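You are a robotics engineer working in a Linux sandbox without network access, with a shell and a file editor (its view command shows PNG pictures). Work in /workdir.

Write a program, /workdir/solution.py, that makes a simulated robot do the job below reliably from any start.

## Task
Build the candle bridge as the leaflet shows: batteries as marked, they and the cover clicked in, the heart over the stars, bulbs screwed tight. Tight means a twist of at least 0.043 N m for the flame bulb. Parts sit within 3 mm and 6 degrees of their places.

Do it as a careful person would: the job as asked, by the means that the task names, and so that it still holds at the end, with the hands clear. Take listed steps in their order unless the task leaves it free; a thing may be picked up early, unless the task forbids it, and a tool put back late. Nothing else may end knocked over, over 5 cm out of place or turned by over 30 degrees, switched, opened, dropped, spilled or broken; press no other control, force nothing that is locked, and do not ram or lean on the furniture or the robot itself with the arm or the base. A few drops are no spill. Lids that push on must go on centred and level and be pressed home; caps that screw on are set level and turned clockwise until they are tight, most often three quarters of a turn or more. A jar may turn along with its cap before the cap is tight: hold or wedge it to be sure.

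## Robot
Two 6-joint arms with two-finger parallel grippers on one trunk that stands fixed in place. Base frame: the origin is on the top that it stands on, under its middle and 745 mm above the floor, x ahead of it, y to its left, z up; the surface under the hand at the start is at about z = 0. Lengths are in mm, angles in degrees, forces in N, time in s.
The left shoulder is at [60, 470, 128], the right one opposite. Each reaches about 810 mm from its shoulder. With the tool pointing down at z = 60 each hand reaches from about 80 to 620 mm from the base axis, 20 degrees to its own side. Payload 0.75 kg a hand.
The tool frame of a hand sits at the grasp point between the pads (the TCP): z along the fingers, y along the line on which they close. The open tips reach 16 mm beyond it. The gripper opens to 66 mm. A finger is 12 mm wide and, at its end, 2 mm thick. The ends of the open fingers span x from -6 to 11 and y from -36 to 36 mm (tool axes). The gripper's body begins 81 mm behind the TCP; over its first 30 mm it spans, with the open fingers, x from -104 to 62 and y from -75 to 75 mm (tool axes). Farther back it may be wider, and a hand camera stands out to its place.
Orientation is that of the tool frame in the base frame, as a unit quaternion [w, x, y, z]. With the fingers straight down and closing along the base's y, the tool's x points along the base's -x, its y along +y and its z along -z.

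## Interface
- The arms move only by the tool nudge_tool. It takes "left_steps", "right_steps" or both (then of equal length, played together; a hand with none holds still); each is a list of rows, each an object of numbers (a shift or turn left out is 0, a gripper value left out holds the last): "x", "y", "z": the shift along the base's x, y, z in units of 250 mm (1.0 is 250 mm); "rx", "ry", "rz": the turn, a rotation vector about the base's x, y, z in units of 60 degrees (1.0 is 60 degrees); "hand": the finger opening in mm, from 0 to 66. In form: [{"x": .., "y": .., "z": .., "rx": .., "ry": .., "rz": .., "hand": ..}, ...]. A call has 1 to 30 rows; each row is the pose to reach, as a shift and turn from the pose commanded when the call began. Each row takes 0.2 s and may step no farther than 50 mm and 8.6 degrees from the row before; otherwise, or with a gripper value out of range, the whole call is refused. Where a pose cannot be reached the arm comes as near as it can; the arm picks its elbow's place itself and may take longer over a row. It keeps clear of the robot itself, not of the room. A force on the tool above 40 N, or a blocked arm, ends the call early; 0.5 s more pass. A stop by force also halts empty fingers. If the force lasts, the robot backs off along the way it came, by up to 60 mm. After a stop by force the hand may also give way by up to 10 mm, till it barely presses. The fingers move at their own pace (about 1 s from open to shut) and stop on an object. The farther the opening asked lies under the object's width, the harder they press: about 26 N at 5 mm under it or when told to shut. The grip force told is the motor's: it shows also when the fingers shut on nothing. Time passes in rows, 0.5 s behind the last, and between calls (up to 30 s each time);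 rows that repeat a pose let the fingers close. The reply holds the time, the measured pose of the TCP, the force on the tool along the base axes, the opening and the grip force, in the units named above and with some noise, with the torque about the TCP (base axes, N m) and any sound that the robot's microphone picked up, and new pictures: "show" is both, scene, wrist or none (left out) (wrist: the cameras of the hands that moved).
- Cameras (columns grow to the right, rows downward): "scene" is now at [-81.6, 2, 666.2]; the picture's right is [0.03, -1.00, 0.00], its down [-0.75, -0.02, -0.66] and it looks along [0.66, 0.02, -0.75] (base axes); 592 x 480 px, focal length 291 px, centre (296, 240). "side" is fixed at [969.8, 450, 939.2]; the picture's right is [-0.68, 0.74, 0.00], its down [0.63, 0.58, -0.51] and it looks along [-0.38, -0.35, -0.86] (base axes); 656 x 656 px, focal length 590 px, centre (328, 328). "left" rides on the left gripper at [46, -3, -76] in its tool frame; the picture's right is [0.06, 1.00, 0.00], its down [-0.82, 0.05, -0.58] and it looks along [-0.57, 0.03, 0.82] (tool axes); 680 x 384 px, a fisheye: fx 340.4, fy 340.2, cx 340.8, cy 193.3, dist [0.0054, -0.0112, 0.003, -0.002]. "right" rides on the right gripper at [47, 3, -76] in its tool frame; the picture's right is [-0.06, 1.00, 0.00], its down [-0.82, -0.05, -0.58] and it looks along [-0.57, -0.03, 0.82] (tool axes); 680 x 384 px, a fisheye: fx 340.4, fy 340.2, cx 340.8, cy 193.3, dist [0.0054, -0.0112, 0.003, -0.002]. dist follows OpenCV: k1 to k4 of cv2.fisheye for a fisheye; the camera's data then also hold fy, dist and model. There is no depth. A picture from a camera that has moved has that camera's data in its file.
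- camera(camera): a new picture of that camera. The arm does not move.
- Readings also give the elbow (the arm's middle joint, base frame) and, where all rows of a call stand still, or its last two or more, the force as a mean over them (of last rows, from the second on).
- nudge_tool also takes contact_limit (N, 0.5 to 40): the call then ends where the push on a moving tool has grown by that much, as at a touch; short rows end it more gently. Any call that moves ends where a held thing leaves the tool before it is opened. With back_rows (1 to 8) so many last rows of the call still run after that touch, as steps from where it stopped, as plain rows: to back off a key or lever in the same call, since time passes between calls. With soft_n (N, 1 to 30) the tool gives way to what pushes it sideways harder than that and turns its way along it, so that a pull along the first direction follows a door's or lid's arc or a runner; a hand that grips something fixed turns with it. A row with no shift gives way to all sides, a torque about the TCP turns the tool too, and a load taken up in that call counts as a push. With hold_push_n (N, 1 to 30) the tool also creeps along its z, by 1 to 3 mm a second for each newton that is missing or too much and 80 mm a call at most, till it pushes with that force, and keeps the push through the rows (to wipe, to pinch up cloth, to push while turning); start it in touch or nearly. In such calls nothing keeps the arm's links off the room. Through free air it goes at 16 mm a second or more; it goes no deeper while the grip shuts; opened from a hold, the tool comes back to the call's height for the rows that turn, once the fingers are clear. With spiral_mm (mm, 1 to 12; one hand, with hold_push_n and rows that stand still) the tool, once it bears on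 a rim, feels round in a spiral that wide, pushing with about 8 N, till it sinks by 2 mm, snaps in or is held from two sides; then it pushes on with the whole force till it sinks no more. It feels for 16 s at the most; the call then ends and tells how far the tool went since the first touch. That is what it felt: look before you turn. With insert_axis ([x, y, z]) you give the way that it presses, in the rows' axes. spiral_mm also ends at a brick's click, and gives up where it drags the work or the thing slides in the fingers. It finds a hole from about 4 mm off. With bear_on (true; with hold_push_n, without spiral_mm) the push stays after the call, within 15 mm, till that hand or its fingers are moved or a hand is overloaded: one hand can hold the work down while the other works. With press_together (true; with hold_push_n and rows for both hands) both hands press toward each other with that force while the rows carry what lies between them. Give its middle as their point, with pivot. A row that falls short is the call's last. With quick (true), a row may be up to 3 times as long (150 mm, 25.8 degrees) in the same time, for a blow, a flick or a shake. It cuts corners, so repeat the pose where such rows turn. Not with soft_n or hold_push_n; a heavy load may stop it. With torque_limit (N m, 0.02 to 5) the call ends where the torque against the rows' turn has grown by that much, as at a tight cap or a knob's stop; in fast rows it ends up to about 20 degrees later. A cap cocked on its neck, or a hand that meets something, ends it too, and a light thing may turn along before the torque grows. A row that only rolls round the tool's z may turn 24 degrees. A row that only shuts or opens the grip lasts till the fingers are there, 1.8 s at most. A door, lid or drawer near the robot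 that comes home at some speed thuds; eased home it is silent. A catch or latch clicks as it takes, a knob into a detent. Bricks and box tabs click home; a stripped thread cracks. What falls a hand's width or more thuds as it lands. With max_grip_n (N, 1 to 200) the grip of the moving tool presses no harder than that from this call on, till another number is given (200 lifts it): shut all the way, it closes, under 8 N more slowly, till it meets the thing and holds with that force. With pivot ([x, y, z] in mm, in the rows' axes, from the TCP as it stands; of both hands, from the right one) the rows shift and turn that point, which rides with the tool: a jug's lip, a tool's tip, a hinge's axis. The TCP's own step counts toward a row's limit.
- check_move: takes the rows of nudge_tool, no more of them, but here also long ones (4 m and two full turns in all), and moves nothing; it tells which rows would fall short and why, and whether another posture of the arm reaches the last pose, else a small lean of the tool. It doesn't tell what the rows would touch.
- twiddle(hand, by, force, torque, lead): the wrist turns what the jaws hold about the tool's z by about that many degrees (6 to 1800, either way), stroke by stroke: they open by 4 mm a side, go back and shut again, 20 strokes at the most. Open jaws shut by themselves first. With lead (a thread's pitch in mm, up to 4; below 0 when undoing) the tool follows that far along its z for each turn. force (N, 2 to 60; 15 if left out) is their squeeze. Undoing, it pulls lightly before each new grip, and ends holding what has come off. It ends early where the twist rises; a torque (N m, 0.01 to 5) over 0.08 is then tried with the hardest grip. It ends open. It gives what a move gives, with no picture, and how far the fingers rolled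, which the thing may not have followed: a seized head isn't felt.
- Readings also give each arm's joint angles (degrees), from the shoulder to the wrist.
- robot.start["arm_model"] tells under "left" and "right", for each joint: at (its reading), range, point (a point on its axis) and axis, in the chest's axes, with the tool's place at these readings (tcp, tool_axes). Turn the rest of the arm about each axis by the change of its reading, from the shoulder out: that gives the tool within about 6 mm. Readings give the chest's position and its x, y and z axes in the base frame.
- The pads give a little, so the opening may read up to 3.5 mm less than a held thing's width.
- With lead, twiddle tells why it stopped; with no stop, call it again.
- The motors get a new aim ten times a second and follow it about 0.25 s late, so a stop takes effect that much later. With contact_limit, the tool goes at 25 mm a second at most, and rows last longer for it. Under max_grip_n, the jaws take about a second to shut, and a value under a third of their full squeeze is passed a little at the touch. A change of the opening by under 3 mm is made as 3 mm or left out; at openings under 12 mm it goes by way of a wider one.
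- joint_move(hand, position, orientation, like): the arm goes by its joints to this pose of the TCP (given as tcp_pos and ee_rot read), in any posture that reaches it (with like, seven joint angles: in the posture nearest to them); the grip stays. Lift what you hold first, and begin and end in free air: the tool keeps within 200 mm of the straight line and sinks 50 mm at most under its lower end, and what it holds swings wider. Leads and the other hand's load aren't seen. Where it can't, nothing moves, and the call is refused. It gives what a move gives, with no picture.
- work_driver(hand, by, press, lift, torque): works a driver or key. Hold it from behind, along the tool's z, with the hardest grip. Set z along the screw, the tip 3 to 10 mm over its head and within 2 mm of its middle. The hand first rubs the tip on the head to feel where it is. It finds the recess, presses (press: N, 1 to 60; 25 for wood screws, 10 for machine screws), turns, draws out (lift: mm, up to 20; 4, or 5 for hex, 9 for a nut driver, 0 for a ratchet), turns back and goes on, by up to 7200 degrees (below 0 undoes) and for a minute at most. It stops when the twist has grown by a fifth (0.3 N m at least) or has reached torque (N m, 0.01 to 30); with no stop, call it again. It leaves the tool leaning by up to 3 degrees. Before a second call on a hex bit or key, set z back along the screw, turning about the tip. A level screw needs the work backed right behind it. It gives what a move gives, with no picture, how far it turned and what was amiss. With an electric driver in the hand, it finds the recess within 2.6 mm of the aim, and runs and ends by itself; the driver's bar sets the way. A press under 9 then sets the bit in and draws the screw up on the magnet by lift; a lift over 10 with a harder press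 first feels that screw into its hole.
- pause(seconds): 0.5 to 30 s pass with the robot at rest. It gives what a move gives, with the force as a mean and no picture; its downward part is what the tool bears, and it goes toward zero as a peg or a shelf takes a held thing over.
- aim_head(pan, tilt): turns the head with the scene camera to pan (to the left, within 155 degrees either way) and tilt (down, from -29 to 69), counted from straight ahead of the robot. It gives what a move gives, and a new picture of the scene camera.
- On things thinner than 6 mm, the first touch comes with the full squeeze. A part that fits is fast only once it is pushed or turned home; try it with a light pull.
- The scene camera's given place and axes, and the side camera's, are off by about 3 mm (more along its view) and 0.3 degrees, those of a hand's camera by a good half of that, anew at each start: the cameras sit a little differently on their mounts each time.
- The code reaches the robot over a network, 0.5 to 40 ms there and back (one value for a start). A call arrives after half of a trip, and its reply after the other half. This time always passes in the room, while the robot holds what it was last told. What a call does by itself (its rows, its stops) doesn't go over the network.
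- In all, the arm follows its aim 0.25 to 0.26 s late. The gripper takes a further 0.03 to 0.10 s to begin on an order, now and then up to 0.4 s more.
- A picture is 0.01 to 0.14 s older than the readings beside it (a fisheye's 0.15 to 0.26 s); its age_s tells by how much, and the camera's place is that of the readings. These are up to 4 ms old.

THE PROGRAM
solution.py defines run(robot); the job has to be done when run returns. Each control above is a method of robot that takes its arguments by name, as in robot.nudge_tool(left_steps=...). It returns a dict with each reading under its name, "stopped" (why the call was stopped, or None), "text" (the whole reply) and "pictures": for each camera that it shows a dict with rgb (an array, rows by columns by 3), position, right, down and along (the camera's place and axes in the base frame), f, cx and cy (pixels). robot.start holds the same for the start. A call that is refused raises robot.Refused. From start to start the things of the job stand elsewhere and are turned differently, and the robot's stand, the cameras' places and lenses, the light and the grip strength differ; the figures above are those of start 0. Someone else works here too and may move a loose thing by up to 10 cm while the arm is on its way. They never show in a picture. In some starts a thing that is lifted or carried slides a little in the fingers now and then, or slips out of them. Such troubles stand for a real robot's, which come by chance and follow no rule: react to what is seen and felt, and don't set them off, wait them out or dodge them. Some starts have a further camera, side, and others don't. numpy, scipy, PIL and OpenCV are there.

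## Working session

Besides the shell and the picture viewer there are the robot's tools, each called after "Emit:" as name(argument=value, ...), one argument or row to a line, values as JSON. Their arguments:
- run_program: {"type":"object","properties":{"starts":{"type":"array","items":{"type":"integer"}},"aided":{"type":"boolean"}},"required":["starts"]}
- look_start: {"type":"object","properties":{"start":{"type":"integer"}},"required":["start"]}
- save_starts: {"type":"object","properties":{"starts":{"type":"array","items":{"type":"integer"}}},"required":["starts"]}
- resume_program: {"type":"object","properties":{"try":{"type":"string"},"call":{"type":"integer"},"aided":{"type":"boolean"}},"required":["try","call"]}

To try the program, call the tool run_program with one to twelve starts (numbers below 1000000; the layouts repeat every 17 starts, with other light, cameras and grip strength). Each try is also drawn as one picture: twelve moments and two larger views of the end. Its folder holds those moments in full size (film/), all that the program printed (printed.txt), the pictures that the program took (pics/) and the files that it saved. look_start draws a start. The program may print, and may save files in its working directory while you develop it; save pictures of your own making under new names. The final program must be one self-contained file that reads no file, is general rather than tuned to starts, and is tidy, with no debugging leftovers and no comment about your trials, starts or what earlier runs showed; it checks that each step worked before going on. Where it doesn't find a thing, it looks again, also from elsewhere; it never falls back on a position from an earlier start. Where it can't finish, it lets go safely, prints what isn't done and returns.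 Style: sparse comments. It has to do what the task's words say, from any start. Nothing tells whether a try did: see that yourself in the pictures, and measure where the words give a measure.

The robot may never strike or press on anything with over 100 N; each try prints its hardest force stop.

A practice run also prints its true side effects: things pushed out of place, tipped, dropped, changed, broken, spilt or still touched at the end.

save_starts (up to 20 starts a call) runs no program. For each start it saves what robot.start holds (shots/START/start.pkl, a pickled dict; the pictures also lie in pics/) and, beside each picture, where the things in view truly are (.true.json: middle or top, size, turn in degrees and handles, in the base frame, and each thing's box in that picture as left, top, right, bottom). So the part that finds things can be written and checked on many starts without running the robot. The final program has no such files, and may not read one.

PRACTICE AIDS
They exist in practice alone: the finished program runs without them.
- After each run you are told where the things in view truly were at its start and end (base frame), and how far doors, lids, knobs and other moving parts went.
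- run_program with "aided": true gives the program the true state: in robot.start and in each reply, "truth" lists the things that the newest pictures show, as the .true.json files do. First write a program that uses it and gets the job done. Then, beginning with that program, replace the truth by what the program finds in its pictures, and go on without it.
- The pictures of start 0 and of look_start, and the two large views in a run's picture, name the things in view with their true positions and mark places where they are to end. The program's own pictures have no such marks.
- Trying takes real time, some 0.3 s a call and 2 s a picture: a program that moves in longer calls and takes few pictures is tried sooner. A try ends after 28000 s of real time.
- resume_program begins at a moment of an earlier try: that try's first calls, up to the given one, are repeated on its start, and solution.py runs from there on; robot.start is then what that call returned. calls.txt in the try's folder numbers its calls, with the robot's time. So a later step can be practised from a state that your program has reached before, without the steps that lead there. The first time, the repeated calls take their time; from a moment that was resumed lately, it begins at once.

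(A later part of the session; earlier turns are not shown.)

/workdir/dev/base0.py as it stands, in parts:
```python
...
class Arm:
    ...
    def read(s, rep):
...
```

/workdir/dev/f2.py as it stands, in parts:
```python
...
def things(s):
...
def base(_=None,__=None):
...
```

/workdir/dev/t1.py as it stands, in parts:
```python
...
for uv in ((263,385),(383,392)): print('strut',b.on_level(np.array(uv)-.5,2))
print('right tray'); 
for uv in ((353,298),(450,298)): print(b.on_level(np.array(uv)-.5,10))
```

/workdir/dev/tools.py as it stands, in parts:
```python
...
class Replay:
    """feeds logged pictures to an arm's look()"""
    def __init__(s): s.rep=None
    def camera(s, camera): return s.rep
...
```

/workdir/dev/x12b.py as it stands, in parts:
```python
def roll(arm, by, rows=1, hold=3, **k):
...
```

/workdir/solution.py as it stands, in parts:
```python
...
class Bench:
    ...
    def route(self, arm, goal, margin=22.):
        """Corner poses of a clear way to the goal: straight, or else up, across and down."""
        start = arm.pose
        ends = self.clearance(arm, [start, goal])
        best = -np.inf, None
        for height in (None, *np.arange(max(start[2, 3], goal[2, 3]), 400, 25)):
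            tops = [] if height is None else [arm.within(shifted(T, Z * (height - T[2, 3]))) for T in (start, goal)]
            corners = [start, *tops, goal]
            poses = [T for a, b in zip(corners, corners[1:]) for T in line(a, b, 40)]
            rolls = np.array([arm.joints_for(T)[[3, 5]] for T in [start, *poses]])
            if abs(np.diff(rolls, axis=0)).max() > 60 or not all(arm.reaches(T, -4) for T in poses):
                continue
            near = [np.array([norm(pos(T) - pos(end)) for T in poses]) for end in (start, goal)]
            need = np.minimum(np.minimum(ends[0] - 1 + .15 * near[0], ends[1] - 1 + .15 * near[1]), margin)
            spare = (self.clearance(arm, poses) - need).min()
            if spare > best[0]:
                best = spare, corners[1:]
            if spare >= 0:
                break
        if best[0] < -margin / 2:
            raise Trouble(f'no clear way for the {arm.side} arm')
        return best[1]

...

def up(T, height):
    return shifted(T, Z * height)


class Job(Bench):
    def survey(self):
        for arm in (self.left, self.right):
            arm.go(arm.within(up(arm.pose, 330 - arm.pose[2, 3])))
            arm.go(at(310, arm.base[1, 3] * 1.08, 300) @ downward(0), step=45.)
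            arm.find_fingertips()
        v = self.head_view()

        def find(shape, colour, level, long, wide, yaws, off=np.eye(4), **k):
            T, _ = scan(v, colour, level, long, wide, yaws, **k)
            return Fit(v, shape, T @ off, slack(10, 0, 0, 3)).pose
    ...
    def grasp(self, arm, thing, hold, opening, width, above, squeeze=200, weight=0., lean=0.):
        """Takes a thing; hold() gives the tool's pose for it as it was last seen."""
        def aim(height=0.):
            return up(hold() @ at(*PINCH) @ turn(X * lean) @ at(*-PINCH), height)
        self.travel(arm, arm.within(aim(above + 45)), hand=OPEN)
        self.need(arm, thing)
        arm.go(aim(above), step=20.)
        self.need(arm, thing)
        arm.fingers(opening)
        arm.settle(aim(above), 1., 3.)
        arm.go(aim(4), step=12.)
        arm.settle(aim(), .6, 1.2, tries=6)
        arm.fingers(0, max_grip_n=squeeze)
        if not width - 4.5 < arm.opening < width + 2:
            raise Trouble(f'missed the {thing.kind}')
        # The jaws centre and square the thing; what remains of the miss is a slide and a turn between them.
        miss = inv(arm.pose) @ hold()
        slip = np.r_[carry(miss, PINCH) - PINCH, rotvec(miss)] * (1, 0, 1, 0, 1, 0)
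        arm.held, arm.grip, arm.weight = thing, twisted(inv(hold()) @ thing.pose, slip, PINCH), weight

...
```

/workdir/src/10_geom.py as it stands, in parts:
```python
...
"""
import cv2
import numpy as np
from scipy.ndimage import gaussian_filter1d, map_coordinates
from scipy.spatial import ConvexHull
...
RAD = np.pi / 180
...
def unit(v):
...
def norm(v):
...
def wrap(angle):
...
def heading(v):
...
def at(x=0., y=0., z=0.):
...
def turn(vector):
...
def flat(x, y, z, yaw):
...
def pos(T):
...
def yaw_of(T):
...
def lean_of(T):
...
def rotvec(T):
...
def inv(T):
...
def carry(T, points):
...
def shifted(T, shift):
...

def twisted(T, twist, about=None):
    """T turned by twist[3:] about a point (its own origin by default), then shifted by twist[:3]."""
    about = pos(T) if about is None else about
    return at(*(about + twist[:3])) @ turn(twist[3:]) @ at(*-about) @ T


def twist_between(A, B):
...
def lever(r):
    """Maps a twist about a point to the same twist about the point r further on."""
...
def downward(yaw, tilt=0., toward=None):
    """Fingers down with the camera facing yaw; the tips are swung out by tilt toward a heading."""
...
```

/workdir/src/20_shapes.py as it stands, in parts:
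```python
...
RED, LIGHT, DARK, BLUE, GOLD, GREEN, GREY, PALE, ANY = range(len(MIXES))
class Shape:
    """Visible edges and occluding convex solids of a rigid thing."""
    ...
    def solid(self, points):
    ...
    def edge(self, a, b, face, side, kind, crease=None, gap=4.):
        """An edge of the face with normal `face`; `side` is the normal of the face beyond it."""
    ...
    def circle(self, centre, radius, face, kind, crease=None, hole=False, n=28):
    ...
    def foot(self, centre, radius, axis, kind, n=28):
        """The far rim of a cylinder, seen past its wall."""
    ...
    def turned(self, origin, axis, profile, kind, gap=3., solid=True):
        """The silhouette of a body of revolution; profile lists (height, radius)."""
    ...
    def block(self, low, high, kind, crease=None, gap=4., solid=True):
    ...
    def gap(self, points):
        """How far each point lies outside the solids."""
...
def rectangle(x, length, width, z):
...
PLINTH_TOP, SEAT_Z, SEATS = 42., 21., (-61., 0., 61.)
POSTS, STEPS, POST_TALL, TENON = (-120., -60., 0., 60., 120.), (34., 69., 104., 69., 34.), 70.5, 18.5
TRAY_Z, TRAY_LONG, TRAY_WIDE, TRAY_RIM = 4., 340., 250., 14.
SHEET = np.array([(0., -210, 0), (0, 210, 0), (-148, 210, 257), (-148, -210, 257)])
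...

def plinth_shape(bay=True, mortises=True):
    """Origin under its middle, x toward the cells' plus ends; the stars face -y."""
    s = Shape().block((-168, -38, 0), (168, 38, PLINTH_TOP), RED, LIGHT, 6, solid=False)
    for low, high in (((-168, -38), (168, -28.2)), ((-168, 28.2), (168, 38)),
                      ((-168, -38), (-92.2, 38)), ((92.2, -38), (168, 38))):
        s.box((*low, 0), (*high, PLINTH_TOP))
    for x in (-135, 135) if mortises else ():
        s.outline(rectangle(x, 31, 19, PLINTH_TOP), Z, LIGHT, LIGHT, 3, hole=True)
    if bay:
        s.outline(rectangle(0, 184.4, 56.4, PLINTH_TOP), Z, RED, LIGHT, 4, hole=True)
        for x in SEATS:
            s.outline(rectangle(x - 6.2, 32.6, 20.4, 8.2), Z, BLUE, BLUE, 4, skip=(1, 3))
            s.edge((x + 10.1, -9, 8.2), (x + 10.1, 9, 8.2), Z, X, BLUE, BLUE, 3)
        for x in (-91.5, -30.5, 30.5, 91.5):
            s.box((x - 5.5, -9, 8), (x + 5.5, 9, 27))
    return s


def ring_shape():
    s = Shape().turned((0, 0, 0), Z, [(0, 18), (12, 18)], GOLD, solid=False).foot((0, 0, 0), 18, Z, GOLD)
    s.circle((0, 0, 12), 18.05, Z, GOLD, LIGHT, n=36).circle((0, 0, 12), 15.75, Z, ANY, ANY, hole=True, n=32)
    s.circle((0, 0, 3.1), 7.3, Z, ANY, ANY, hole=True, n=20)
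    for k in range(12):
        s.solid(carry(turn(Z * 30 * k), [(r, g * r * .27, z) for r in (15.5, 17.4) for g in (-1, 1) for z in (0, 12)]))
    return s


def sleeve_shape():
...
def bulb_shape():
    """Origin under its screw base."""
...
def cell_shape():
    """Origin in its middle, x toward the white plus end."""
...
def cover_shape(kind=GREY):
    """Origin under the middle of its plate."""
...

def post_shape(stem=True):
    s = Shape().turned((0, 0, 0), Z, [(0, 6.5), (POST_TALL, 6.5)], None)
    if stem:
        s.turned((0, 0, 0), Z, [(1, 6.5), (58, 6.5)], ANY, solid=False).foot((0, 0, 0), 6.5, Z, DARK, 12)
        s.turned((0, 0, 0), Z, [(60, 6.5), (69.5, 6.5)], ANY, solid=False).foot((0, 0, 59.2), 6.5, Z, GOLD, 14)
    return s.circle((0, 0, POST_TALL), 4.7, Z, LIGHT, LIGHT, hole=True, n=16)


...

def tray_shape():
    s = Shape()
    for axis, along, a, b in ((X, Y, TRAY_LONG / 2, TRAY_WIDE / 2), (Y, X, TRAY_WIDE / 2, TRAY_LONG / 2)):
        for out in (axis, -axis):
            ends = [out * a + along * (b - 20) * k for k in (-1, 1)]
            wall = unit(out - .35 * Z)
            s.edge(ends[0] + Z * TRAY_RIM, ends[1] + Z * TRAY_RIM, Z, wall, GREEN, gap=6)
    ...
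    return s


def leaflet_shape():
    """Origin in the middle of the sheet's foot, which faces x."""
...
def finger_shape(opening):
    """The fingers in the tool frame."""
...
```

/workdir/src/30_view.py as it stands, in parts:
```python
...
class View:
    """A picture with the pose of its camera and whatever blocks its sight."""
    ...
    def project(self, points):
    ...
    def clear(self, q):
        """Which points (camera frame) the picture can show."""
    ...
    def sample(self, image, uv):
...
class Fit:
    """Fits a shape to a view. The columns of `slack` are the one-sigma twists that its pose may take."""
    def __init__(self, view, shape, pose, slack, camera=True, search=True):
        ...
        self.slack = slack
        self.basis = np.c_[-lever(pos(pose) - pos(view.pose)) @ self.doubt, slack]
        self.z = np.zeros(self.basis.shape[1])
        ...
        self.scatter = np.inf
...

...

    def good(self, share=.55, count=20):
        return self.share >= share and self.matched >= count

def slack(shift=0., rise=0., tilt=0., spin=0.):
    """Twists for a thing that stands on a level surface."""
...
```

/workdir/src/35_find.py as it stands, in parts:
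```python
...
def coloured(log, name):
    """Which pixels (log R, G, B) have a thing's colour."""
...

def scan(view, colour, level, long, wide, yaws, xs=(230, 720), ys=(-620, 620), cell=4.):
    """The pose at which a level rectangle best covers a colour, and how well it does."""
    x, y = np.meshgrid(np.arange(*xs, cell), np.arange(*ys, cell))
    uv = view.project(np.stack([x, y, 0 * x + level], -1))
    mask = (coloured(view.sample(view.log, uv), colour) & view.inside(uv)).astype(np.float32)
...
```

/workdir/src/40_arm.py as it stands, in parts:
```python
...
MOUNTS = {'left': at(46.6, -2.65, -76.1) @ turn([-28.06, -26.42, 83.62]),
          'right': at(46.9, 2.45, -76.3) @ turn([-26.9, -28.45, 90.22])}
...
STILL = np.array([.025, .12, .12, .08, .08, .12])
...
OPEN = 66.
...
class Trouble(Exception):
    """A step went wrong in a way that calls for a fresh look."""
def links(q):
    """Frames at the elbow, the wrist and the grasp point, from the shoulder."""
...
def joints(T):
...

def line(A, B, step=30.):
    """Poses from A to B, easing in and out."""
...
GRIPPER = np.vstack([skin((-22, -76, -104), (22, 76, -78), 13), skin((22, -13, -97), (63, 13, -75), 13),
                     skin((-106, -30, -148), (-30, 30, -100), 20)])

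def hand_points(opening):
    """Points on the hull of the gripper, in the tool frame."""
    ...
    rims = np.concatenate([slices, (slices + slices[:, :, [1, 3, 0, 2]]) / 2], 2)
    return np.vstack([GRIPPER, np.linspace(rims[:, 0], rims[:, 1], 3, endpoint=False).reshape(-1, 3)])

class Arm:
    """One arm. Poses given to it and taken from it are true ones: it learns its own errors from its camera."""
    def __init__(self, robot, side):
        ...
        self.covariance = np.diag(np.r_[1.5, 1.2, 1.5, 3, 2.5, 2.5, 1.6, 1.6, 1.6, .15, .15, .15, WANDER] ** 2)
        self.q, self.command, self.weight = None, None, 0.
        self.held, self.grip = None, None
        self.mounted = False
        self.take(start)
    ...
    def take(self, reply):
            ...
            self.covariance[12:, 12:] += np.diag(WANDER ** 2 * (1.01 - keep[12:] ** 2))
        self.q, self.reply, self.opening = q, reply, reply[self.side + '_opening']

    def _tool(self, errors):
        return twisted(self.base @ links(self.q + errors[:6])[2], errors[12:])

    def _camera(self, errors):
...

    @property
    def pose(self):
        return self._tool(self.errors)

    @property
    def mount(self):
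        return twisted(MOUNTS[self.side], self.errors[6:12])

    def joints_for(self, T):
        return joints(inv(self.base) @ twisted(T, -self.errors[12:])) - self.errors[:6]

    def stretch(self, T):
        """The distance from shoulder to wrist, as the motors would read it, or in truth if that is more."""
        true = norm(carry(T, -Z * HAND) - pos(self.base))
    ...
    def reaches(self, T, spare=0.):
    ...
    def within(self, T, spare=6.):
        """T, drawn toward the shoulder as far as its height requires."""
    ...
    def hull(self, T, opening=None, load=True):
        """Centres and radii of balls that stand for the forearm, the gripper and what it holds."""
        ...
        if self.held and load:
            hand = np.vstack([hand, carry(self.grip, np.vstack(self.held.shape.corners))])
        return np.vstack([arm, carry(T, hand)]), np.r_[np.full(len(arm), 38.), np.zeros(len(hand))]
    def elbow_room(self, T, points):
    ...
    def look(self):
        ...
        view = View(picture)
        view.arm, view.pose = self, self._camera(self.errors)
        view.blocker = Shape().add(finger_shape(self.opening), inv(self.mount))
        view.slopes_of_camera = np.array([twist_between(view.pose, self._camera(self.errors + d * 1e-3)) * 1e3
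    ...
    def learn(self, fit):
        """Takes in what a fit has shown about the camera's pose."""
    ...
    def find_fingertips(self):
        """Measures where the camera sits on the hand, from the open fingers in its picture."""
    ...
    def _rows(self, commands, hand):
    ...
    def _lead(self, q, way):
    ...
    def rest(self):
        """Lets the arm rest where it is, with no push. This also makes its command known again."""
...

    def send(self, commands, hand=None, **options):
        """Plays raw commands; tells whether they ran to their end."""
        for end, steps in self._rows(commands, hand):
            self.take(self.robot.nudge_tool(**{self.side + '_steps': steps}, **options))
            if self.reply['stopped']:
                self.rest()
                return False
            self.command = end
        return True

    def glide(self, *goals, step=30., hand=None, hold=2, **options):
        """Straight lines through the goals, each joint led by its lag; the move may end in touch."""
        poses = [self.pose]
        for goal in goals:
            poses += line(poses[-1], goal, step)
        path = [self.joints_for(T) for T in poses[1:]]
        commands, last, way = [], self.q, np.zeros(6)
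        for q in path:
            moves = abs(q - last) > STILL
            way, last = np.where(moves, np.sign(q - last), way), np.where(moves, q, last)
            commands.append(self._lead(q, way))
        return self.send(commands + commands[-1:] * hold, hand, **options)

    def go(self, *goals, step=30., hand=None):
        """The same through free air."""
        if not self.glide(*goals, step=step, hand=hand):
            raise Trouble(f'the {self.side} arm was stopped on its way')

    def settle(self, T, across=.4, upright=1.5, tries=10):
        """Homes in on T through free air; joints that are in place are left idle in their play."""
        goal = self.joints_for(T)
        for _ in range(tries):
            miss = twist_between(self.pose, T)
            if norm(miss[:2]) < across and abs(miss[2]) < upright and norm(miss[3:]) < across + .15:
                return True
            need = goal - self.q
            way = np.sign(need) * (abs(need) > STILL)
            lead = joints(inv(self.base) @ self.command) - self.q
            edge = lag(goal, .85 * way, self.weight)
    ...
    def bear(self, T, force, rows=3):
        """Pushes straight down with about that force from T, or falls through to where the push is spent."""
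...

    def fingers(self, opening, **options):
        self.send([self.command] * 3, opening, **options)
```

```bash
cd /workdir && mkdir -p old && cp -r src old/src_ctx4 && python3 - <<'P'
import re
def sub(path, a, b, cnt=1):
    s=open(path).read(); assert a in s, (path,a); open(path,'w').write(s.replace(a,b,cnt))
def cut(path, a, b, new):
    s=open(path).read(); i=s.index(a); j=s.index(b,i) if b else len(s); open(path,'w').write(s[:i]+new+s[j:])
g='src/10_geom.py'
sub(g,'''def twisted(T, twist''','''def up(T, height):
    return shifted(T, Z * height)


def level(T):
    return flat(*pos(T), yaw_of(T))


def upright(T):
    """T turned the shortest way that makes its z vertical."""
    return twisted(T, np.r_[0, 0, 0, unit(np.cross(T[:3, 2], Z)) * lean_of(T)])


def twisted(T, twist''')
h='src/20_shapes.py'
cut(h,'def plinth_shape','def ring_shape','''def plinth_shape(marks=(0, 0, 0)):
    """Origin under its middle; the stars face -y. Each seat's mark has its plus end toward the given heading."""
    s = Shape().block((-168, -38, 0), (168, 38, PLINTH_TOP), RED, LIGHT, 6, solid=False)
    for low, high in (((-168, -38), (168, -28.2)), ((-168, 28.2), (168, 38)),
                      ((-168, -38), (-92.2, 38)), ((92.2, -38), (168, 38))):
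        s.box((*low, 0), (*high, PLINTH_TOP))
    for x in (-135, 135):
        s.outline(rectangle(x, 31, 19, PLINTH_TOP), Z, LIGHT, LIGHT, 3, hole=True)
    s.outline(rectangle(0, 184.4, 56.4, PLINTH_TOP), Z, RED, LIGHT, 4, hole=True)
    mark = Shape().outline(rectangle(-6.2, 32.6, 20.4, 0), Z, BLUE, BLUE, 4, skip=(1, 3))
    mark.edge((10.1, -9, 0), (10.1, 9, 0), Z, X, BLUE, BLUE, 3)
    for x, way in zip(SEATS, marks):
        s.add(mark, flat(x, 0, 8.2, way))
    for x in (-91.5, -30.5, 30.5, 91.5):
        s.box((x - 5.5, -9, 8), (x + 5.5, 9, 27))
    return s


''')
cut(h,'def post_shape','def tray_shape','''def post_shape():
    s = Shape().turned((0, 0, 0), Z, [(0, 6.5), (POST_TALL, 6.5)], None)
    s.turned((0, 0, 0), Z, [(1, 6.5), (58, 6.5)], ANY, solid=False).foot((0, 0, 0), 6.5, Z, DARK, 12)
    s.turned((0, 0, 0), Z, [(60, 6.5), (69.5, 6.5)], ANY, solid=False).foot((0, 0, 58.9), 6.5, Z, GOLD, 14)
    return s.circle((0, 0, POST_TALL), 4.65, Z, LIGHT, LIGHT, hole=True, n=24)


def arch_shape():
    """Origin between the shoulders of its tenons; the heart faces -y."""
    s = Shape()
    half = [(0, 67.3), (113.3, 0), (154.8, 0), (154.8, 34), (90, 34), (90, 69), (30, 69), (30, 104)]
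    profile = half + [(-x, z) for x, z in half[:0:-1]]
    for y in (-11.85, 11.85):
        s.outline([(x, y, z) for x, z in profile], Y * np.sign(y), ANY, ANY, gap=5)
    for (x, long), z in zip(((-122.4, 64.8), (-60, 60), (0, 60), (60, 60), (122.4, 64.8)), STEPS):
        s.outline(rectangle(x, long, 23.7, z), Z, ANY, gap=5, skip=(3,) if x > 0 else (1,) if x < 0 else ())
    for sign in (-1, 1):
        for piece in ([(0, 67.3), (30, 49.5), (30, 104), (0, 104)], [(30, 49.5), (90, 13.8), (90, 69), (30, 69)],
                      [(90, 13.8), (113.3, 0), (154.8, 0), (154.8, 34), (90, 34)]):
            s.solid([(sign * x, y, z) for x, z in piece for y in (-11.85, 11.85)])
        s.block((sign * 135 - 15.1, -9, -TENON), (sign * 135 + 15.1, 9, 0), ANY, gap=2)
    for x, z in zip(POSTS, STEPS):
        s.add(post_shape(), at(x, 0, z))
    return s


''')
sub(h,'70.5, 18.5','70.3, 17.6')
sub(h,'TRAY_Z, TRAY_LONG','''ARCH_Z, RING_FLOOR, BELLY, LOOSE_DEPTH, TIGHT_DEPTH = 42.5, 3.1, 22., 6., 9.6
TRAY_Z, TRAY_LONG''')
sub(h,'s.circle((0, 0, 3.1), 7.3','s.circle((0, 0, RING_FLOOR), 7.3')
v='src/30_view.py'
sub(v,'''    def good(self''','''    def spread(self):
        """The one-sigma twists that remain of the pose as the camera sees it."""
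        return self.basis @ np.linalg.cholesky(np.linalg.inv(self.information + np.eye(len(self.z))))

    def good(self''')
sub(v,'self.basis = np.c_[-lever(pos(pose) - pos(view.pose)) @ self.doubt, slack]','self.basis = np.c_[-lever(pos(pose) - pos(view.pose)) @ self.doubt, slack]')
f='src/35_find.py'
sub(f,'def scan(','''def share(view, colour, T, xs, ys, zs):
    """How much of a patch, given by its grid lines in the frame T, has a colour; None if it isn't in the picture."""
    points = carry(T, np.stack(np.meshgrid(xs, ys, zs), -1).reshape(-1, 3))
    shown = view.clear(carry(inv(view.pose), points))
    if shown.mean() < .5:
        return None
    return coloured(view.sample(view.log, view.project(points[shown])[None])[0], colour).mean()


def scan(''')
a='src/40_arm.py'
cut(a,'def line(A, B','def hand_points','''def eased(distance, angle, step):
    """Shares of a move that eases in and out, one for each row."""
    n = int(np.ceil(1.5 * max(distance / step, angle / min(6., step / 2), 1)))
    s = np.arange(1, n + 1) / n
    return s * s * (3 - 2 * s)


def line(A, B, step=30.):
    w = twist_between(A, B)
    return [twisted(A, w * s) for s in eased(norm(w[:3]), norm(w[3:]), step)]


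def skin(low, high, gap):
    """Points on the faces of a box."""
    grid = np.stack(np.meshgrid(*[np.linspace(a, b, int((b - a) / gap) + 2) for a, b in zip(low, high)]), -1)
    return grid[((grid == low) | (grid == high)).any(-1)]


BODY = [((-22, -76, -104), (22, 76, -78)), ((22, -13, -97), (63, 13, -75)), ((-106, -30, -148), (-30, 30, -100))]
BODY_POINTS = np.vstack([skin(*box, gap) for box, gap in zip(BODY, (13, 13, 20))])


def hand_shape(opening):
    s = finger_shape(opening).box((-38, -38, -240), (38, 38, -100))
    for box in BODY:
        s.box(*box)
    return s


''')
sub(a,'np.vstack([GRIPPER,','np.vstack([BODY_POINTS,')
sub(a,'''        self.q, self.command, self.weight = None, None, 0.
        self.held, self.grip = None, None
''','''        self.q = self.command = self.held = self.stopped = self.view = None
        self.span, self.sounds = 0., []
''')
sub(a,'''reply[self.side + '_opening']
''','''reply[self.side + '_opening']
        if reply.get('heard'):
            self.sounds.append(reply['heard'])
''')
sub(a,'''    def joints_for(self, T):''','''    @property
    def weight(self):
        return self.held.weight if self.held else 0.

    @property
    def twist(self):
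        """The torque with which the roll joint turns clockwise, its own friction included."""
        return -float(self.pose[:3, 2] @ self.reply[self.side + '_torque'])

    def bearing(self, point):
        return heading(point - pos(self.base))

    def joints_for(self, T):''')
sub(a,'carry(self.grip, np.vstack(self.held.shape.corners))','carry(self.held.place, np.vstack(self.held.shape.corners))')
sub(a,'''        view.arm, view.pose = self, self._camera(self.errors)
''','''        view.pose, self.view = self._camera(self.errors), view
''')
cut(a,'    def send(self','    def settle(','''    def send(self, commands, hand=None, **options):
        """Plays raw commands; tells whether they ran to their end."""
        for end, steps in self._rows(commands, hand):
            self.take(self.robot.nudge_tool(**{self.side + '_steps': steps}, **options))
            self.stopped = self.reply['stopped']
            if self.stopped:
                self.rest()
            else:
                self.command = end
            if hand is None and self.held and self.opening < self.span - 3:
                raise Trouble(f'the {self.held.kind} slipped out')
            if self.stopped:
                return False
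        return True

    def follow(self, poses):
        """Passes through the poses, one a row, each joint led by its lag; the move may end in touch."""
        commands, last, way = [], self.q, np.zeros(6)
        for q in map(self.joints_for, poses):
            moves = abs(q - last) > STILL
            way, last = np.where(moves, np.sign(q - last), way), np.where(moves, q, last)
            commands.append(self._lead(q, way))
        return self.send(commands + commands[-1:] * 2)

    def glide(self, goal, step):
        return self.follow(line(self.pose, goal, step))

    def go(self, goal, step=30.):
        """A straight move through free air."""
        if not self.glide(goal, step):
            raise Trouble(f'the {self.side} arm was stopped on its way')

    def swing(self, A, B, step):
        """Poses from A to B with all joints turning evenly."""
        a, b = (joints(inv(self.base) @ T) for T in (A, B))
        return [self.base @ links(a + s * (b - a))[2] for s in eased(norm(pos(B) - pos(A)), abs(b - a).max(), step)]

''')
cut(a,'    def fingers(self',None,'''    def roll(self, angle):
        """Turns the last joint alone, clockwise for a hand that points down."""
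        parts = int(abs(angle) // 90) + 1
        return self.send([self.command @ turn(Z * angle * min(k + 1, parts) / parts) for k in range(parts + 1)])

    def fingers(self, opening, **options):
        self.send([self.command] * 3, opening, **options)
''')
P
cat > src/45_bench.py <<'P'
# ---------------------------------------------------------------- the bench: what is where, and how to get there

TIPS = at(-2.5, 0, -17)
TILTS = range(0, 46, 2)
WEIGHTS = {'plinth': 4.5, 'battery': .7, 'cover': .4, 'arch': 1.6}


class Thing:
    """A thing lies free, or rides at its place on a host: another thing or an arm."""

    def __init__(self, kind, shape, pose):
        self.kind, self.shape, self.weight = kind, shape, WEIGHTS.get(kind, 0.)
        self.host, self.place, self.doubt = None, pose, 6.

    @property
    def pose(self):
        return self.place if self.host is None else self.host.pose @ self.place

    def put(self, host, place, doubt=3.):
        self.host, self.place, self.doubt = host, place, doubt

    def part_of(self, other):
        return self is other or isinstance(self.host, Thing) and self.host.part_of(other)


def vantage(arm, eye, head, down):
    """The tool's pose that puts its camera at a point, looking toward a heading and so far down."""
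    T = downward(head, 55 - down)
    return shifted(T, eye - pos(T @ arm.mount))


class Bench:
    def __init__(self, robot):
        self.robot = robot
        self.arms = self.left, self.right = Arm(robot, 'left'), Arm(robot, 'right')
        self.things, self.leaflet = [], None

    def add(self, kind, shape, pose):
        self.things.append(Thing(kind, shape, pose))
        return self.things[-1]

    def other(self, arm):
        return self.right if arm is self.left else self.left

    # ---- getting about

    def obstacles(self, arm, skip, points, within):
        """The solids near some points, but for the arm's own and the skipped things."""
        room = Shape().add(hand_shape(self.other(arm).opening), self.other(arm).pose)
        for thing in self.things:
            radius = np.linalg.norm(np.vstack(thing.shape.corners), axis=1).max()
            near = np.linalg.norm(points - pos(thing.pose), axis=1).min() < radius + within
            if near and thing not in skip and thing is not arm.held:
                room.add(thing.shape, thing.pose, edges=False)
        return room

    def rim(self, shift=0.):
        return carry(self.leaflet.pose @ at(y=shift), np.linspace(SHEET, np.roll(SHEET, 1, 0), 40).reshape(-1, 3))

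    def clearance(self, arm, poses, skip=(), opening=None, load=True):
        hulls = [arm.hull(T, opening, load) for T in poses]
        room = self.obstacles(arm, skip, np.vstack([points[::3] for points, _ in hulls]), 70)
        room.box((-2000, -2000, -50), (2000, 2000, -4))
        gaps = [(room.gap(points) - radii).min() for points, radii in hulls]
        if self.leaflet and self.leaflet not in skip:
            gaps = np.minimum(gaps, [arm.elbow_room(T, self.rim()) for T in poses])
        return np.array(gaps)

    def choose(self, arm, options, poses, skip=(), opening=None):
        """The first option for which the arm reaches all of poses(option) with ease and keeps clear."""
        gaps = {}
        for spare, margin in ((14, 7), (8, 4), (2, 1)):
            for i, option in enumerate(options):
                if all(arm.reaches(T, spare) for T in poses(option)):
                    if i not in gaps:
                        gaps[i] = self.clearance(arm, poses(option), skip, opening, load=False).min()
                    if gaps[i] >= margin:
                        return option
        raise Trouble(f'the {arm.side} arm finds no posture for it')

    def route(self, arm, goal, margin=22.):
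        """A clear way to the goal: direct, or else up, across and down."""
        start = arm.pose
        ends = self.clearance(arm, [start, goal])
        best = -np.inf, None
        for height in (0, *np.arange(min(start[2, 3], goal[2, 3]) + 30, 420, 30)):
            a, b = (arm.within(up(T, height - T[2, 3])) if height > T[2, 3] else T for T in (start, goal))
            poses = arm.swing(a, b, 45)
            poses = (line(start, a, 30) if a is not start else []) + poses + (line(b, goal, 30) if b is not goal else [])
            if not all(arm.reaches(T, -4) for T in poses):
                continue
            near = [np.array([norm(pos(T) - pos(end)) for T in poses]) for end in (start, goal)]
            need = np.minimum(np.minimum(ends[0] - 1 + .15 * near[0], ends[1] - 1 + .15 * near[1]), margin)
            spare = (self.clearance(arm, poses) - need).min()
            if spare > best[0]:
                best = spare, poses
            if spare >= 0:
                break
        if best[0] < -margin / 2:
            raise Trouble(f'no clear way for the {arm.side} arm')
        return best[1]

    def travel(self, arm, goal):
        if not arm.follow(self.route(arm, goal)):
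            raise Trouble(f'the {arm.side} arm was stopped on its way')

    def home(self, arm):
        return at(310, arm.base[1, 3] * 1.08, 300) @ downward(0)

    def park(self, arm):
        if norm(pos(arm.pose) - pos(self.home(arm))) > 30:
            self.travel(arm, self.home(arm))

    # ---- seeing

    def whole(self, thing):
        """The shape of a thing with all that rides on it."""
        shape = Shape()
        for part in self.things:
            if part.part_of(thing):
                shape.add(part.shape, inv(thing.pose) @ part.pose)
        return shape

    def fit(self, arm, view, shape, pose, give, skip, **options):
        """Fits a shape, minding what else stands in the camera's way."""
        own = view.blocker
        sights = np.linspace(pos(view.pose), pos(pose), 6)
        view.blocker = Shape().add(own).add(self.obstacles(arm, skip, sights, 60), inv(view.pose), edges=False)
        fit = Fit(view, shape, pose, give, **options)
        view.blocker = own
        return fit

    def sight(self, arm, thing, view=None, least=.5):
        """Fits a free thing in the arm's picture; updates its pose and the arm's calibration."""
        view = view or arm.look()
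        fit = self.fit(arm, view, self.whole(thing), thing.pose, slack(thing.doubt, .2, .05, thing.doubt / 3),
                       [part for part in self.things if part.part_of(thing)])
        if not fit.good(least, 20):
            return None
        thing.put(None, arm.learn(fit) if fit.k else fit.pose)
        return fit

    def need(self, arm, thing, view=None):
        fit = self.sight(arm, thing, view)
        if fit is None:
            raise Trouble(f'the {thing.kind} is not where it was')
        return fit
P
cat > src/50_job.py <<'P'
# ---------------------------------------------------------------- handling

PINCH = np.array([2.5, 0, 12])
PUSHES = (4, 8, 12, 16, 20, 24, 28)


class Hands(Bench):
    def head_view(self, pan=0., tilt=48.):
        return View(self.robot.aim_head(pan=pan, tilt=tilt)['pictures']['scene'])

    def spot(self, kind, shape, view=None):
        """Finds one of the large things with the head camera."""
        colour, height, long, wide, yaws, xs, ys, origin = LARGE[kind]
        for aim in ((0, 48), (0, 40), (15, 55), (-15, 55)):
            view = view or self.head_view(*aim)
            T, cover = scan(view, colour, height, long, wide, yaws, xs, ys)
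            fit = Fit(view, shape, T @ at(x=origin), slack(10, 0, 0, 3))
            if cover > .3 and fit.good(.4):
                return fit.pose
            view = None
        raise Trouble(f'the {kind} is not in sight')

    def overlook(self, arm, point, head, away=85.):
        """Holds the open hand over a point."""
        def pose(option):
            return at(*point) @ downward(*option[:2]) @ TIPS @ at(z=-away - option[2])
        options = [(head + swerve, tilt, more) for more in (0, 40, 80) for swerve in (0, -25, 25) for tilt in TILTS[::2]]
        self.travel(arm, pose(self.choose(arm, options, lambda option: [pose(option)], opening=OPEN)))
        if arm.opening < OPEN - 3:
            arm.fingers(OPEN)

    def locate(self, arm, thing, head):
        top = carry(thing.pose, np.vstack(thing.shape.corners))[:, 2].max()
        self.overlook(arm, np.r_[pos(thing.pose)[:2], top], head, 70)
        fit = self.sight(arm, thing)
        if fit is None:
            self.search(arm, thing)
            self.overlook(arm, np.r_[pos(thing.pose)[:2], top], head, 70)
            fit = self.need(arm, thing)
        return fit

    def search(self, arm, thing):
        if thing.kind not in LARGE:
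            raise Trouble(f'the {thing.kind} is not where it was')
        self.park(arm)
        found = self.spot(thing.kind, self.whole(thing))
        thing.put(None, found @ turn(Z * 180 * (abs(wrap(yaw_of(found) - yaw_of(thing.pose))) > 90)), 6.)

    def grasp(self, arm, thing, hold, opening, width, away, squeeze=200, lean=0.):
        """Takes a thing; hold(pose) gives the tool's pose for it."""
        def aim(away=0.):
            return hold(thing.pose) @ at(*PINCH) @ turn(X * lean) @ at(*-PINCH) @ at(z=-away)
        self.travel(arm, aim(away))
        self.need(arm, thing)
        arm.fingers(opening)
        arm.settle(aim(away), 1., 3.)
        arm.go(aim(4), 12.)
        arm.settle(aim(), .6, 1.2, tries=6)
        arm.fingers(0, max_grip_n=squeeze)
        if not width - 4.5 < arm.opening < width + 2:
            raise Trouble(f'missed the {thing.kind}')
        # The jaws centre and square the thing; what remains of the miss is a slide and a turn between them.
        miss = inv(arm.pose) @ hold(thing.pose)
        slide = np.r_[carry(miss, PINCH) - PINCH, rotvec(miss)] * (1, 0, 1, 0, 1, 0)
        thing.put(arm, twisted(inv(hold(thing.pose)) @ thing.pose, slide, PINCH))
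        arm.held, arm.span = thing, arm.opening

    def play(self, arm, sizes=(2, .5, 2, 2, 3, 1.5)):
        """The twists that the held thing may take in the fingers."""
        T = arm.pose
        return lever(pos(arm.held.pose) - carry(T, PINCH)) @ np.kron(np.eye(2), T[:3, :3]) @ np.diag(sizes)

    def inspect(self, arm):
        """A picture in which it is measured how the held thing sits in the fingers."""
        view, thing = arm.look(), arm.held
        fit = Fit(view, thing.shape, thing.pose, self.play(arm), camera=False)
        if not fit.good(.5, 10):
            fit = Fit(view, thing.shape, thing.pose, 3 * self.play(arm), camera=False)
        if not fit.good(.5, 10):
            raise Trouble(f'the {thing.kind} sits badly in the fingers')
        thing.place = inv(arm.pose) @ fit.pose
        view.blocker.add(thing.shape, inv(view.pose) @ fit.pose, edges=False)
        return view

    def release(self, arm, opening):
        arm.rest()
        arm.held.put(None, arm.held.pose)
        arm.held = None
        arm.fingers(opening)

    def press(self, arm, goal, forces=PUSHES):
        """Pushes down ever harder until something snaps."""
        for force in forces:
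            if any('snap' in sound or 'click' in sound for sound in arm.sounds):
                return True
            arm.bear(up(goal, arm.pose[2, 3] - goal[2, 3]), force)
        return any('snap' in sound or 'click' in sound for sound in arm.sounds)

    def withdraw(self, arm):
        """Rises until the hand and its load are clear."""
        arm.rest()
        for _ in range(4):
            if self.clearance(arm, [arm.pose])[0] > 18:
                break
            arm.glide(arm.within(up(arm.pose, 24), 2), 8.)

    def recover(self):
        for arm in self.arms:
            if arm.held and arm.opening < arm.span - 3:
                arm.held.put(None, level(arm.held.pose), 12.)
                arm.held = None
            if not arm.held and arm.opening < 45:
                arm.fingers(arm.opening + 8)
            self.withdraw(arm)
P
cat > src/60_steps.py <<'P'
# ---------------------------------------------------------------- the job

ORDER = (4, 0, 3, 1, 2)
PECKS = [(0, 0), (0, 0), (1, 0), (-1, 0), (0, 1), (0, -1), (1, 1), (-1, -1), (1, -1), (-1, 1)]
LEAFLET_SHIFT = 40.
# For each of the parts that go on a post: grip height and reach, opening, width, squeeze, and depths at which to let go.
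DRESSING = {'ring': (1.5, TIPS, 48, 36, 15, (62, 50, 35, 22, 12)),
            'sleeve': (40, TIPS, 38, 21.8, 15, (62, 50, 35)),
            'bulb': (BELLY, at(z=-10), 34, 19.4, 10, (LOOSE_DEPTH + 1,))}


class Job(Hands):
    def survey(self):
        for arm in self.arms:
            arm.go(arm.within(up(arm.pose, max(0, 330 - arm.pose[2, 3]))))
            arm.go(self.home(arm), 45.)
            arm.find_fingertips()
        view = self.head_view()
        self.things = []
        self.plinth, *self.trays, self.leaflet = (
            self.add(kind, shape, self.spot(kind, shape, view)) for kind, shape in (
                ('plinth', plinth_shape()), ('left tray', tray_shape()), ('right tray', tray_shape()),
                ('leaflet', leaflet_shape())))
        left, right = (tray.pose for tray in self.trays)
        self.cells = [self.add('battery', cell_shape(), right @ flat(x, 74, TRAY_Z + 13, 90)) for x in (-25, 45, 115)]
        self.cover = self.add('cover', cover_shape(), right @ flat(0, -10, TRAY_Z + 4, 180))
        self.arch = self.add('arch', arch_shape(), right @ flat(0, -86.5, TRAY_Z + 18.5, 180))
        self.parts = {kind: {post: self.add(kind, shape, left @ at(64 * (n - 2), y, TRAY_Z)) for n, post in enumerate(ORDER)}
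                      for kind, shape, y in (('ring', ring_shape(), -75), ('sleeve', sleeve_shape(), 0),
                                             ('bulb', bulb_shape(), 75))}
        self.marks, self.turned = None, dict.fromkeys(ORDER, 0.)
        self.running = {arm.side: [] for arm in self.arms}

    # ---- making room

    def berths(self, shift):
        """Poses along the leaflet's foot at which the plinth fits between the trays."""
        room = Shape().add(tray_shape(), self.trays[0].pose).add(tray_shape(), self.trays[1].pose)
        outline = skin((-168, -38, 1), (168, 38, 12), 12)
        poses = [self.leaflet.pose @ flat(38 + 13, y - self.leaflet.pose[1, 3], 0, 90) for y in range(-120, 160, 5)]
        return [T for T in poses if room.gap(carry(T, outline)).min() > 10]

    def strain(self, berth, shift):
        """How far the hands would have to tilt for a plinth there, against what each step can bear."""
        rim = self.rim(shift)

        def tilt(arm, x, heights, head=None):
            point = carry(berth, (x, 0, 0))
            for angle in range(0, 60, 2):
                T = at(*point) @ downward(arm.bearing(point) if head is None else head, angle) @ TIPS
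                if all(arm.reaches(up(T, z), 10) and arm.elbow_room(up(T, z), rim) > 8 for z in heights):
                    return angle
            return 60
        tops = ARCH_Z + np.array(STEPS) + POST_TALL
        shares = [tilt(self.right, SEATS[2], (15, 50), 90) / 34, tilt(self.right, 0, (130, 158), 90) / 26]
        shares += [tilt(self.left, POSTS[i], (tops[i] - 15, tops[i] + 50), -78) / most for i, most in ((0, 27), (1, 32))]
        shares += [min(tilt(arm, POSTS[i], [tops[i] + 7]) for arm in self.arms) / 10 for i in (1, 2)]
        return np.linalg.norm(shares, 4)

    def best_berth(self, shift=0.):
        found = [(self.strain(T, shift), T) for T in self.berths(shift)[::2]]
        if not found:
            raise Trouble('no room for the plinth')
        return min(found, key=lambda pair: pair[0])

    def make_room(self):
        """Where the leaflet stands in the way of an arm, slides it a little toward the middle."""
        leaflet = self.leaflet
        side = np.sign(leaflet.pose[1, 3] - 45)
        if self.best_berth()[0] < self.best_berth(-side * LEAFLET_SHIFT)[0] + .12:
            return
        arm = self.left if side > 0 else self.right
        self.park(self.other(arm))
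        self.travel(arm, vantage(arm, carry(leaflet.pose, (90, side * 90, 400)), -side * 160, 55))
        self.sight(arm, leaflet)
        hold = leaflet.pose @ at(SHEET[2, 0], side * 70, SHEET[2, 2]) @ turn(-Y * 30) @ downward(-side * 90)
        hold = hold @ at(z=20) @ TIPS
        self.travel(arm, hold @ at(z=-55))
        arm.go(hold, 12.)
        arm.settle(hold, 1., 2.)
        arm.fingers(0, max_grip_n=12)
        arm.glide(shifted(hold, leaflet.pose[:3, 1] * -side * LEAFLET_SHIFT), 5.)
        arm.fingers(50)
        arm.go(arm.pose @ at(z=-55), 15.)
        leaflet.put(None, leaflet.pose @ at(y=-side * LEAFLET_SHIFT))
        self.park(arm)
        leaflet.put(None, self.spot('leaflet', leaflet.shape))

    def carry_plinth(self):
        arm, plinth = self.left, self.plinth
        berth = self.best_berth()[1]

        def handle(T, tilt):
            return level(T) @ at(0, -33.1, 35) @ downward(180, tilt) @ at(-2.5)
        if arm.held is not plinth:
            self.locate(arm, plinth, yaw_of(plinth.pose) - 180)
            tilt = self.choose(arm, TILTS, lambda t: [up(handle(T, t), z) for T in (plinth.pose, berth) for z in (0, 20)],
                               [plinth], 26)
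            self.grasp(arm, plinth, lambda T: handle(T, tilt), 26, 9.8, 35)
            arm.go(up(arm.pose, 16), 6.)
        self.inspect(arm)
        arm.go(up(berth, 16) @ inv(plinth.place), 12.)
        self.inspect(arm)
        arm.glide(berth @ inv(plinth.place), 6.)
        self.release(arm, 26)
        plinth.put(None, berth, 6.)
        arm.go(arm.pose @ at(z=-40), 15.)
        self.locate(arm, plinth, -90)
        if norm(pos(plinth.pose) - pos(berth)) > 10:
            raise Trouble('the plinth is off its berth')
        self.park(arm)

    # ---- batteries, cover and arch

    def fit_cell(self, cell, seat):
        arm, plinth = self.right, self.plinth
        place = at(SEATS[seat], 0, SEAT_Z)

        def hold(T, tilt):
            return level(T) @ downward(0, tilt) @ at(-2.5, 0, -11)

        def goal():
            return plinth.pose @ place @ inv(cell.place)
        if arm.held is not cell:
            self.locate(arm, cell, yaw_of(cell.pose))
            tilt = self.choose(arm, TILTS, lambda t: [up(hold(plinth.pose @ place, t), z) for z in (0, 34)],
                               [plinth, *self.cells], 26)
            self.grasp(arm, cell, lambda T: hold(T, tilt), 42, 26, 35)
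            arm.go(up(arm.pose, 35), 15.)
        self.travel(arm, arm.within(up(goal(), 35) @ at(z=-45)))
        self.need(arm, plinth, self.inspect(arm))
        arm.go(up(goal(), 36), 15.)
        self.need(arm, plinth, self.inspect(arm))
        arm.settle(up(goal(), 30))
        arm.sounds.clear()
        arm.glide(up(goal(), 6), 6.)
        snapped = self.press(arm, goal())
        if not snapped or cell.pose[2, 3] > SEAT_Z + 5:
            raise Trouble('the battery did not click in')
        self.release(arm, 29)
        cell.put(plinth, place)
        arm.go(arm.pose @ at(z=-45), 10.)

    def observe(self, stand):
        """Brings the left hand's camera to a stand (along, aside, up) by the plinth, looking at it."""
        eye, T = self.left, self.plinth.pose
        point = carry(T, stand)
        pose = vantage(eye, point, heading(carry(T, (20, 0, 0)) - point), 42)
        if norm(pos(pose) - pos(eye.pose)) > 8:
            self.travel(eye, pose)

    def watch(self, give):
        """Measures with the left camera how the right hand's load lies to the plinth; returns the doubt that is left."""
        eye, thing, plinth = self.left, self.right.held, self.plinth
        view = eye.look()
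        host = self.fit(eye, view, self.whole(plinth), plinth.pose, slack(1.5, .2, .05, .4),
                        [part for part in self.things if part.part_of(plinth)])
        if not host.good(.45, 40):
            raise Trouble('the plinth is not where it was')
        view.pose = plinth.pose @ inv(host.pose) @ host.camera
        sight = pos(thing.pose) - pos(view.pose)
        blur = np.c_[lever(pos(thing.pose) - pos(plinth.pose)) @ host.spread(), np.r_[.008 * sight, 0, 0, 0]]
        fit = self.fit(eye, view, thing.shape, thing.pose, np.c_[give, blur], [thing], camera=False)
        if not fit.good(.45, 30):
            raise Trouble(f'the {thing.kind} sits badly in the fingers')
        k = give.shape[1]
        thing.place = inv(self.right.pose) @ twisted(thing.pose, give @ fit.z[:k])
        left = give @ np.linalg.inv(fit.information + np.eye(len(fit.z)))[:k, :k] @ give.T
        return np.linalg.cholesky(left + np.diag([.4, .4, .4, .15, .15, .15]) ** 2)

    def align(self, place, height, stands):
        """Hovers with the right hand's load over its place on the plinth, guided by the left camera."""
        arm, thing = self.right, self.right.held

        def goal():
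            return self.plinth.pose @ place @ inv(thing.place)
        give = np.diag([2.5, 2.5, 2.5, 1.5, 1.5, 1.5])
        for stand in stands:
            self.observe(stand)
            give = self.watch(give)
        for _ in range(3):
            miss = twist_between(arm.pose, up(goal(), height))
            arm.go(up(goal(), height), 6.)
            arm.settle(up(goal(), height), .3)
            if norm(miss[:2]) < 1.5 and abs(miss[5]) < .5:
                break
            give = self.watch(give)
        return goal()

    def fit_cover(self):
        arm, plinth, cover = self.right, self.plinth, self.cover
        place = at(z=PLINTH_TOP)

        def hold(T, tilt, lean=0.):
            return level(T) @ at(z=5.5) @ downward(0, tilt) @ TIPS @ at(*PINCH) @ turn(X * lean) @ at(*-PINCH)
        if arm.held is not cover:
            cover.shape = cover_shape()
            self.locate(arm, cover, yaw_of(cover.pose))
            tilt = self.choose(arm, TILTS, lambda t: [up(hold(plinth.pose @ place, t), z) for z in (0, 24)],
                               [plinth, *self.cells], 12)
            lean = self.choose(arm, (0, -6, 6, -9, 9, -12, 12, -15, 15),
                               lambda a: [hold(cover.pose, tilt, a) @ at(z=-d) for d in (0, 30)], [cover], 30)
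            self.grasp(arm, cover, lambda T: hold(T, tilt), 30, 12, 30, lean=lean)
            cover.shape = cover_shape(ANY)
            arm.go(arm.pose @ at(z=-40), 15.)
        self.inspect(arm)
        self.travel(arm, up(plinth.pose @ place, 22) @ inv(cover.place))
        goal = self.align(place, 12, [(150, -170, 230), (250, -40, 245)])
        arm.sounds.clear()
        arm.glide(up(goal, 3), 4.)
        if not self.press(arm, goal, (2, *PUSHES)):
            raise Trouble('the cover did not click in')
        self.release(arm, 30)
        cover.put(plinth, place)
        arm.go(arm.pose @ at(z=-45), 10.)

    def fit_arch(self):
        arm, plinth, arch = self.right, self.plinth, self.arch
        place = at(z=ARCH_Z)

        def hold(T, tilt):
            return level(T) @ at(z=87) @ downward(0, tilt) @ TIPS
        if arm.held is not arch:
            self.locate(arm, arch, yaw_of(arch.pose))
            tilt = self.choose(arm, TILTS, lambda t: [up(hold(plinth.pose @ place, t), z) for z in (0, 30)], [arch], 24)
            self.grasp(arm, arch, lambda T: hold(T, tilt), 44, 24, 45)
            arm.go(up(arm.pose, 32), 10.)
        self.travel(arm, up(plinth.pose @ place, 30) @ inv(arch.place))
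        for aside, spin in PECKS:
            goal = self.align(place @ flat(0, .9 * aside, 0, .4 * spin), TENON + 6, [(260, -55, 250)])
            arm.glide(up(goal, TENON - 9), 3.)
            if arch.pose[2, 3] < ARCH_Z + TENON - 5:
                break
            arm.go(up(goal, TENON + 6), 6.)
        else:
            raise Trouble('the tenons did not enter')
        arm.glide(goal, 3.)
        for force in PUSHES[:4]:
            arm.bear(up(goal, arm.pose[2, 3] - goal[2, 3]), force)
            if arch.pose[2, 3] < ARCH_Z + 2.5:
                break
        self.release(arm, 44)
        arch.put(plinth, place)
        arm.go(arm.within(arm.pose @ at(z=-100)), 15.)
        self.park(arm)

    # ---- rings, sleeves and bulbs

    def post(self, i):
        """The top of a post."""
        return self.arch.pose @ at(POSTS[i], 0, STEPS[i] + POST_TALL)

    def find_post(self, arm, i, view):
        self.need(arm, self.plinth, view)
        fit = self.fit(arm, view, post_shape(), self.post(i) @ at(z=-POST_TALL), slack(1., .3, .2, 0), [self.arch],
                       camera=False)
        return fit.pose @ at(z=POST_TALL) if fit.good(.5, 10) else self.post(i)

    def dress(self, kind, i):
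        arm, part = self.left, self.parts[kind][i]
        grip, reach, opening, width, squeeze, depths = DRESSING[kind]
        bearing = arm.bearing(pos(self.post(i)))
        heads = sorted(range(-110, -5, 8), key=lambda head: abs(head - (bearing - 90) / 2))
        own = [self.parts[k][i] for k in DRESSING]

        def hold(T, head, tilt):
            return at(*pos(T)) @ at(z=grip) @ downward(head, tilt) @ reach

        def over(top, head, height):
            T = upright(downward(head, tilt_of(part.place)) @ part.place)
            return at(*(pos(top) + Z * height - pos(T))) @ T @ inv(part.place)

        def passes(pose, head):
            return [shifted(pose(18), turn(Z * head)[:3, 0] * 12), pose(4), pose(-depths[-1])]
        if arm.held is not part:
            self.locate(arm, part, 0)
            _, tilt = self.choose(arm, [(head, tilt) for tilt in TILTS for head in heads],
                                  lambda o: passes(lambda z: up(hold(self.post(i), *o), z), o[0]), own, width + 6)
            head = self.choose(arm, (0, -15, 15, -30, 30, -45, 45, -60, 60, -90, 90),
                               lambda h: [hold(part.pose, h, tilt) @ at(z=-d) for d in (0, 35)], [part], opening)
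            self.grasp(arm, part, lambda T: hold(T, head, tilt), opening, width, 35, squeeze)
            arm.go(up(arm.pose, 30), 15.)
            self.inspect(arm)
        head = self.choose(arm, heads, lambda h: passes(lambda z: over(self.post(i), h, z), h), own, width + 6)
        ahead = turn(Z * head)[:3, 0]
        self.travel(arm, arm.within(shifted(over(self.post(i), head, 25), ahead * 10) @ at(z=-30)))
        self.need(arm, self.plinth, self.inspect(arm))
        for peck in PECKS:
            socket = carry(self.post(i), skin((-8, -8, -10), (8, 8, 0), 4))
            looks = [shifted(over(self.post(i), head, z), ahead * d) for d in range(0, 30, 4) for z in (12, 20)]
            arm.go(max(looks, key=lambda T: arm.reaches(T) * arm.view.clear(carry(inv(T @ arm.mount), socket)).mean()), 12.)
            top = shifted(self.find_post(arm, i, self.inspect(arm)), np.r_[peck, 0])
            arm.go(over(top, head, 6), 8.)
            arm.settle(over(top, head, 5), .3)
            arm.glide(over(top, head, -7), 2.5)
            if part.pose[2, 3] < top[2, 3] - 3.5:
                break
            arm.go(over(top, head, 8), 6.)
        else:
            raise Trouble(f'the {kind} did not go on')
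        depth = self.choose(arm, depths, lambda d: [over(top, head, -d)], own, width + 6)
        arm.glide(over(top, head, -depth), 6.)
        self.release(arm, width + 7)
        height = {'ring': 0, 'sleeve': RING_FLOOR, 'bulb': POST_TALL - LOOSE_DEPTH}[kind]
        part.put(self.arch, at(POSTS[i], 0, STEPS[i] + height))
        self.withdraw(arm)
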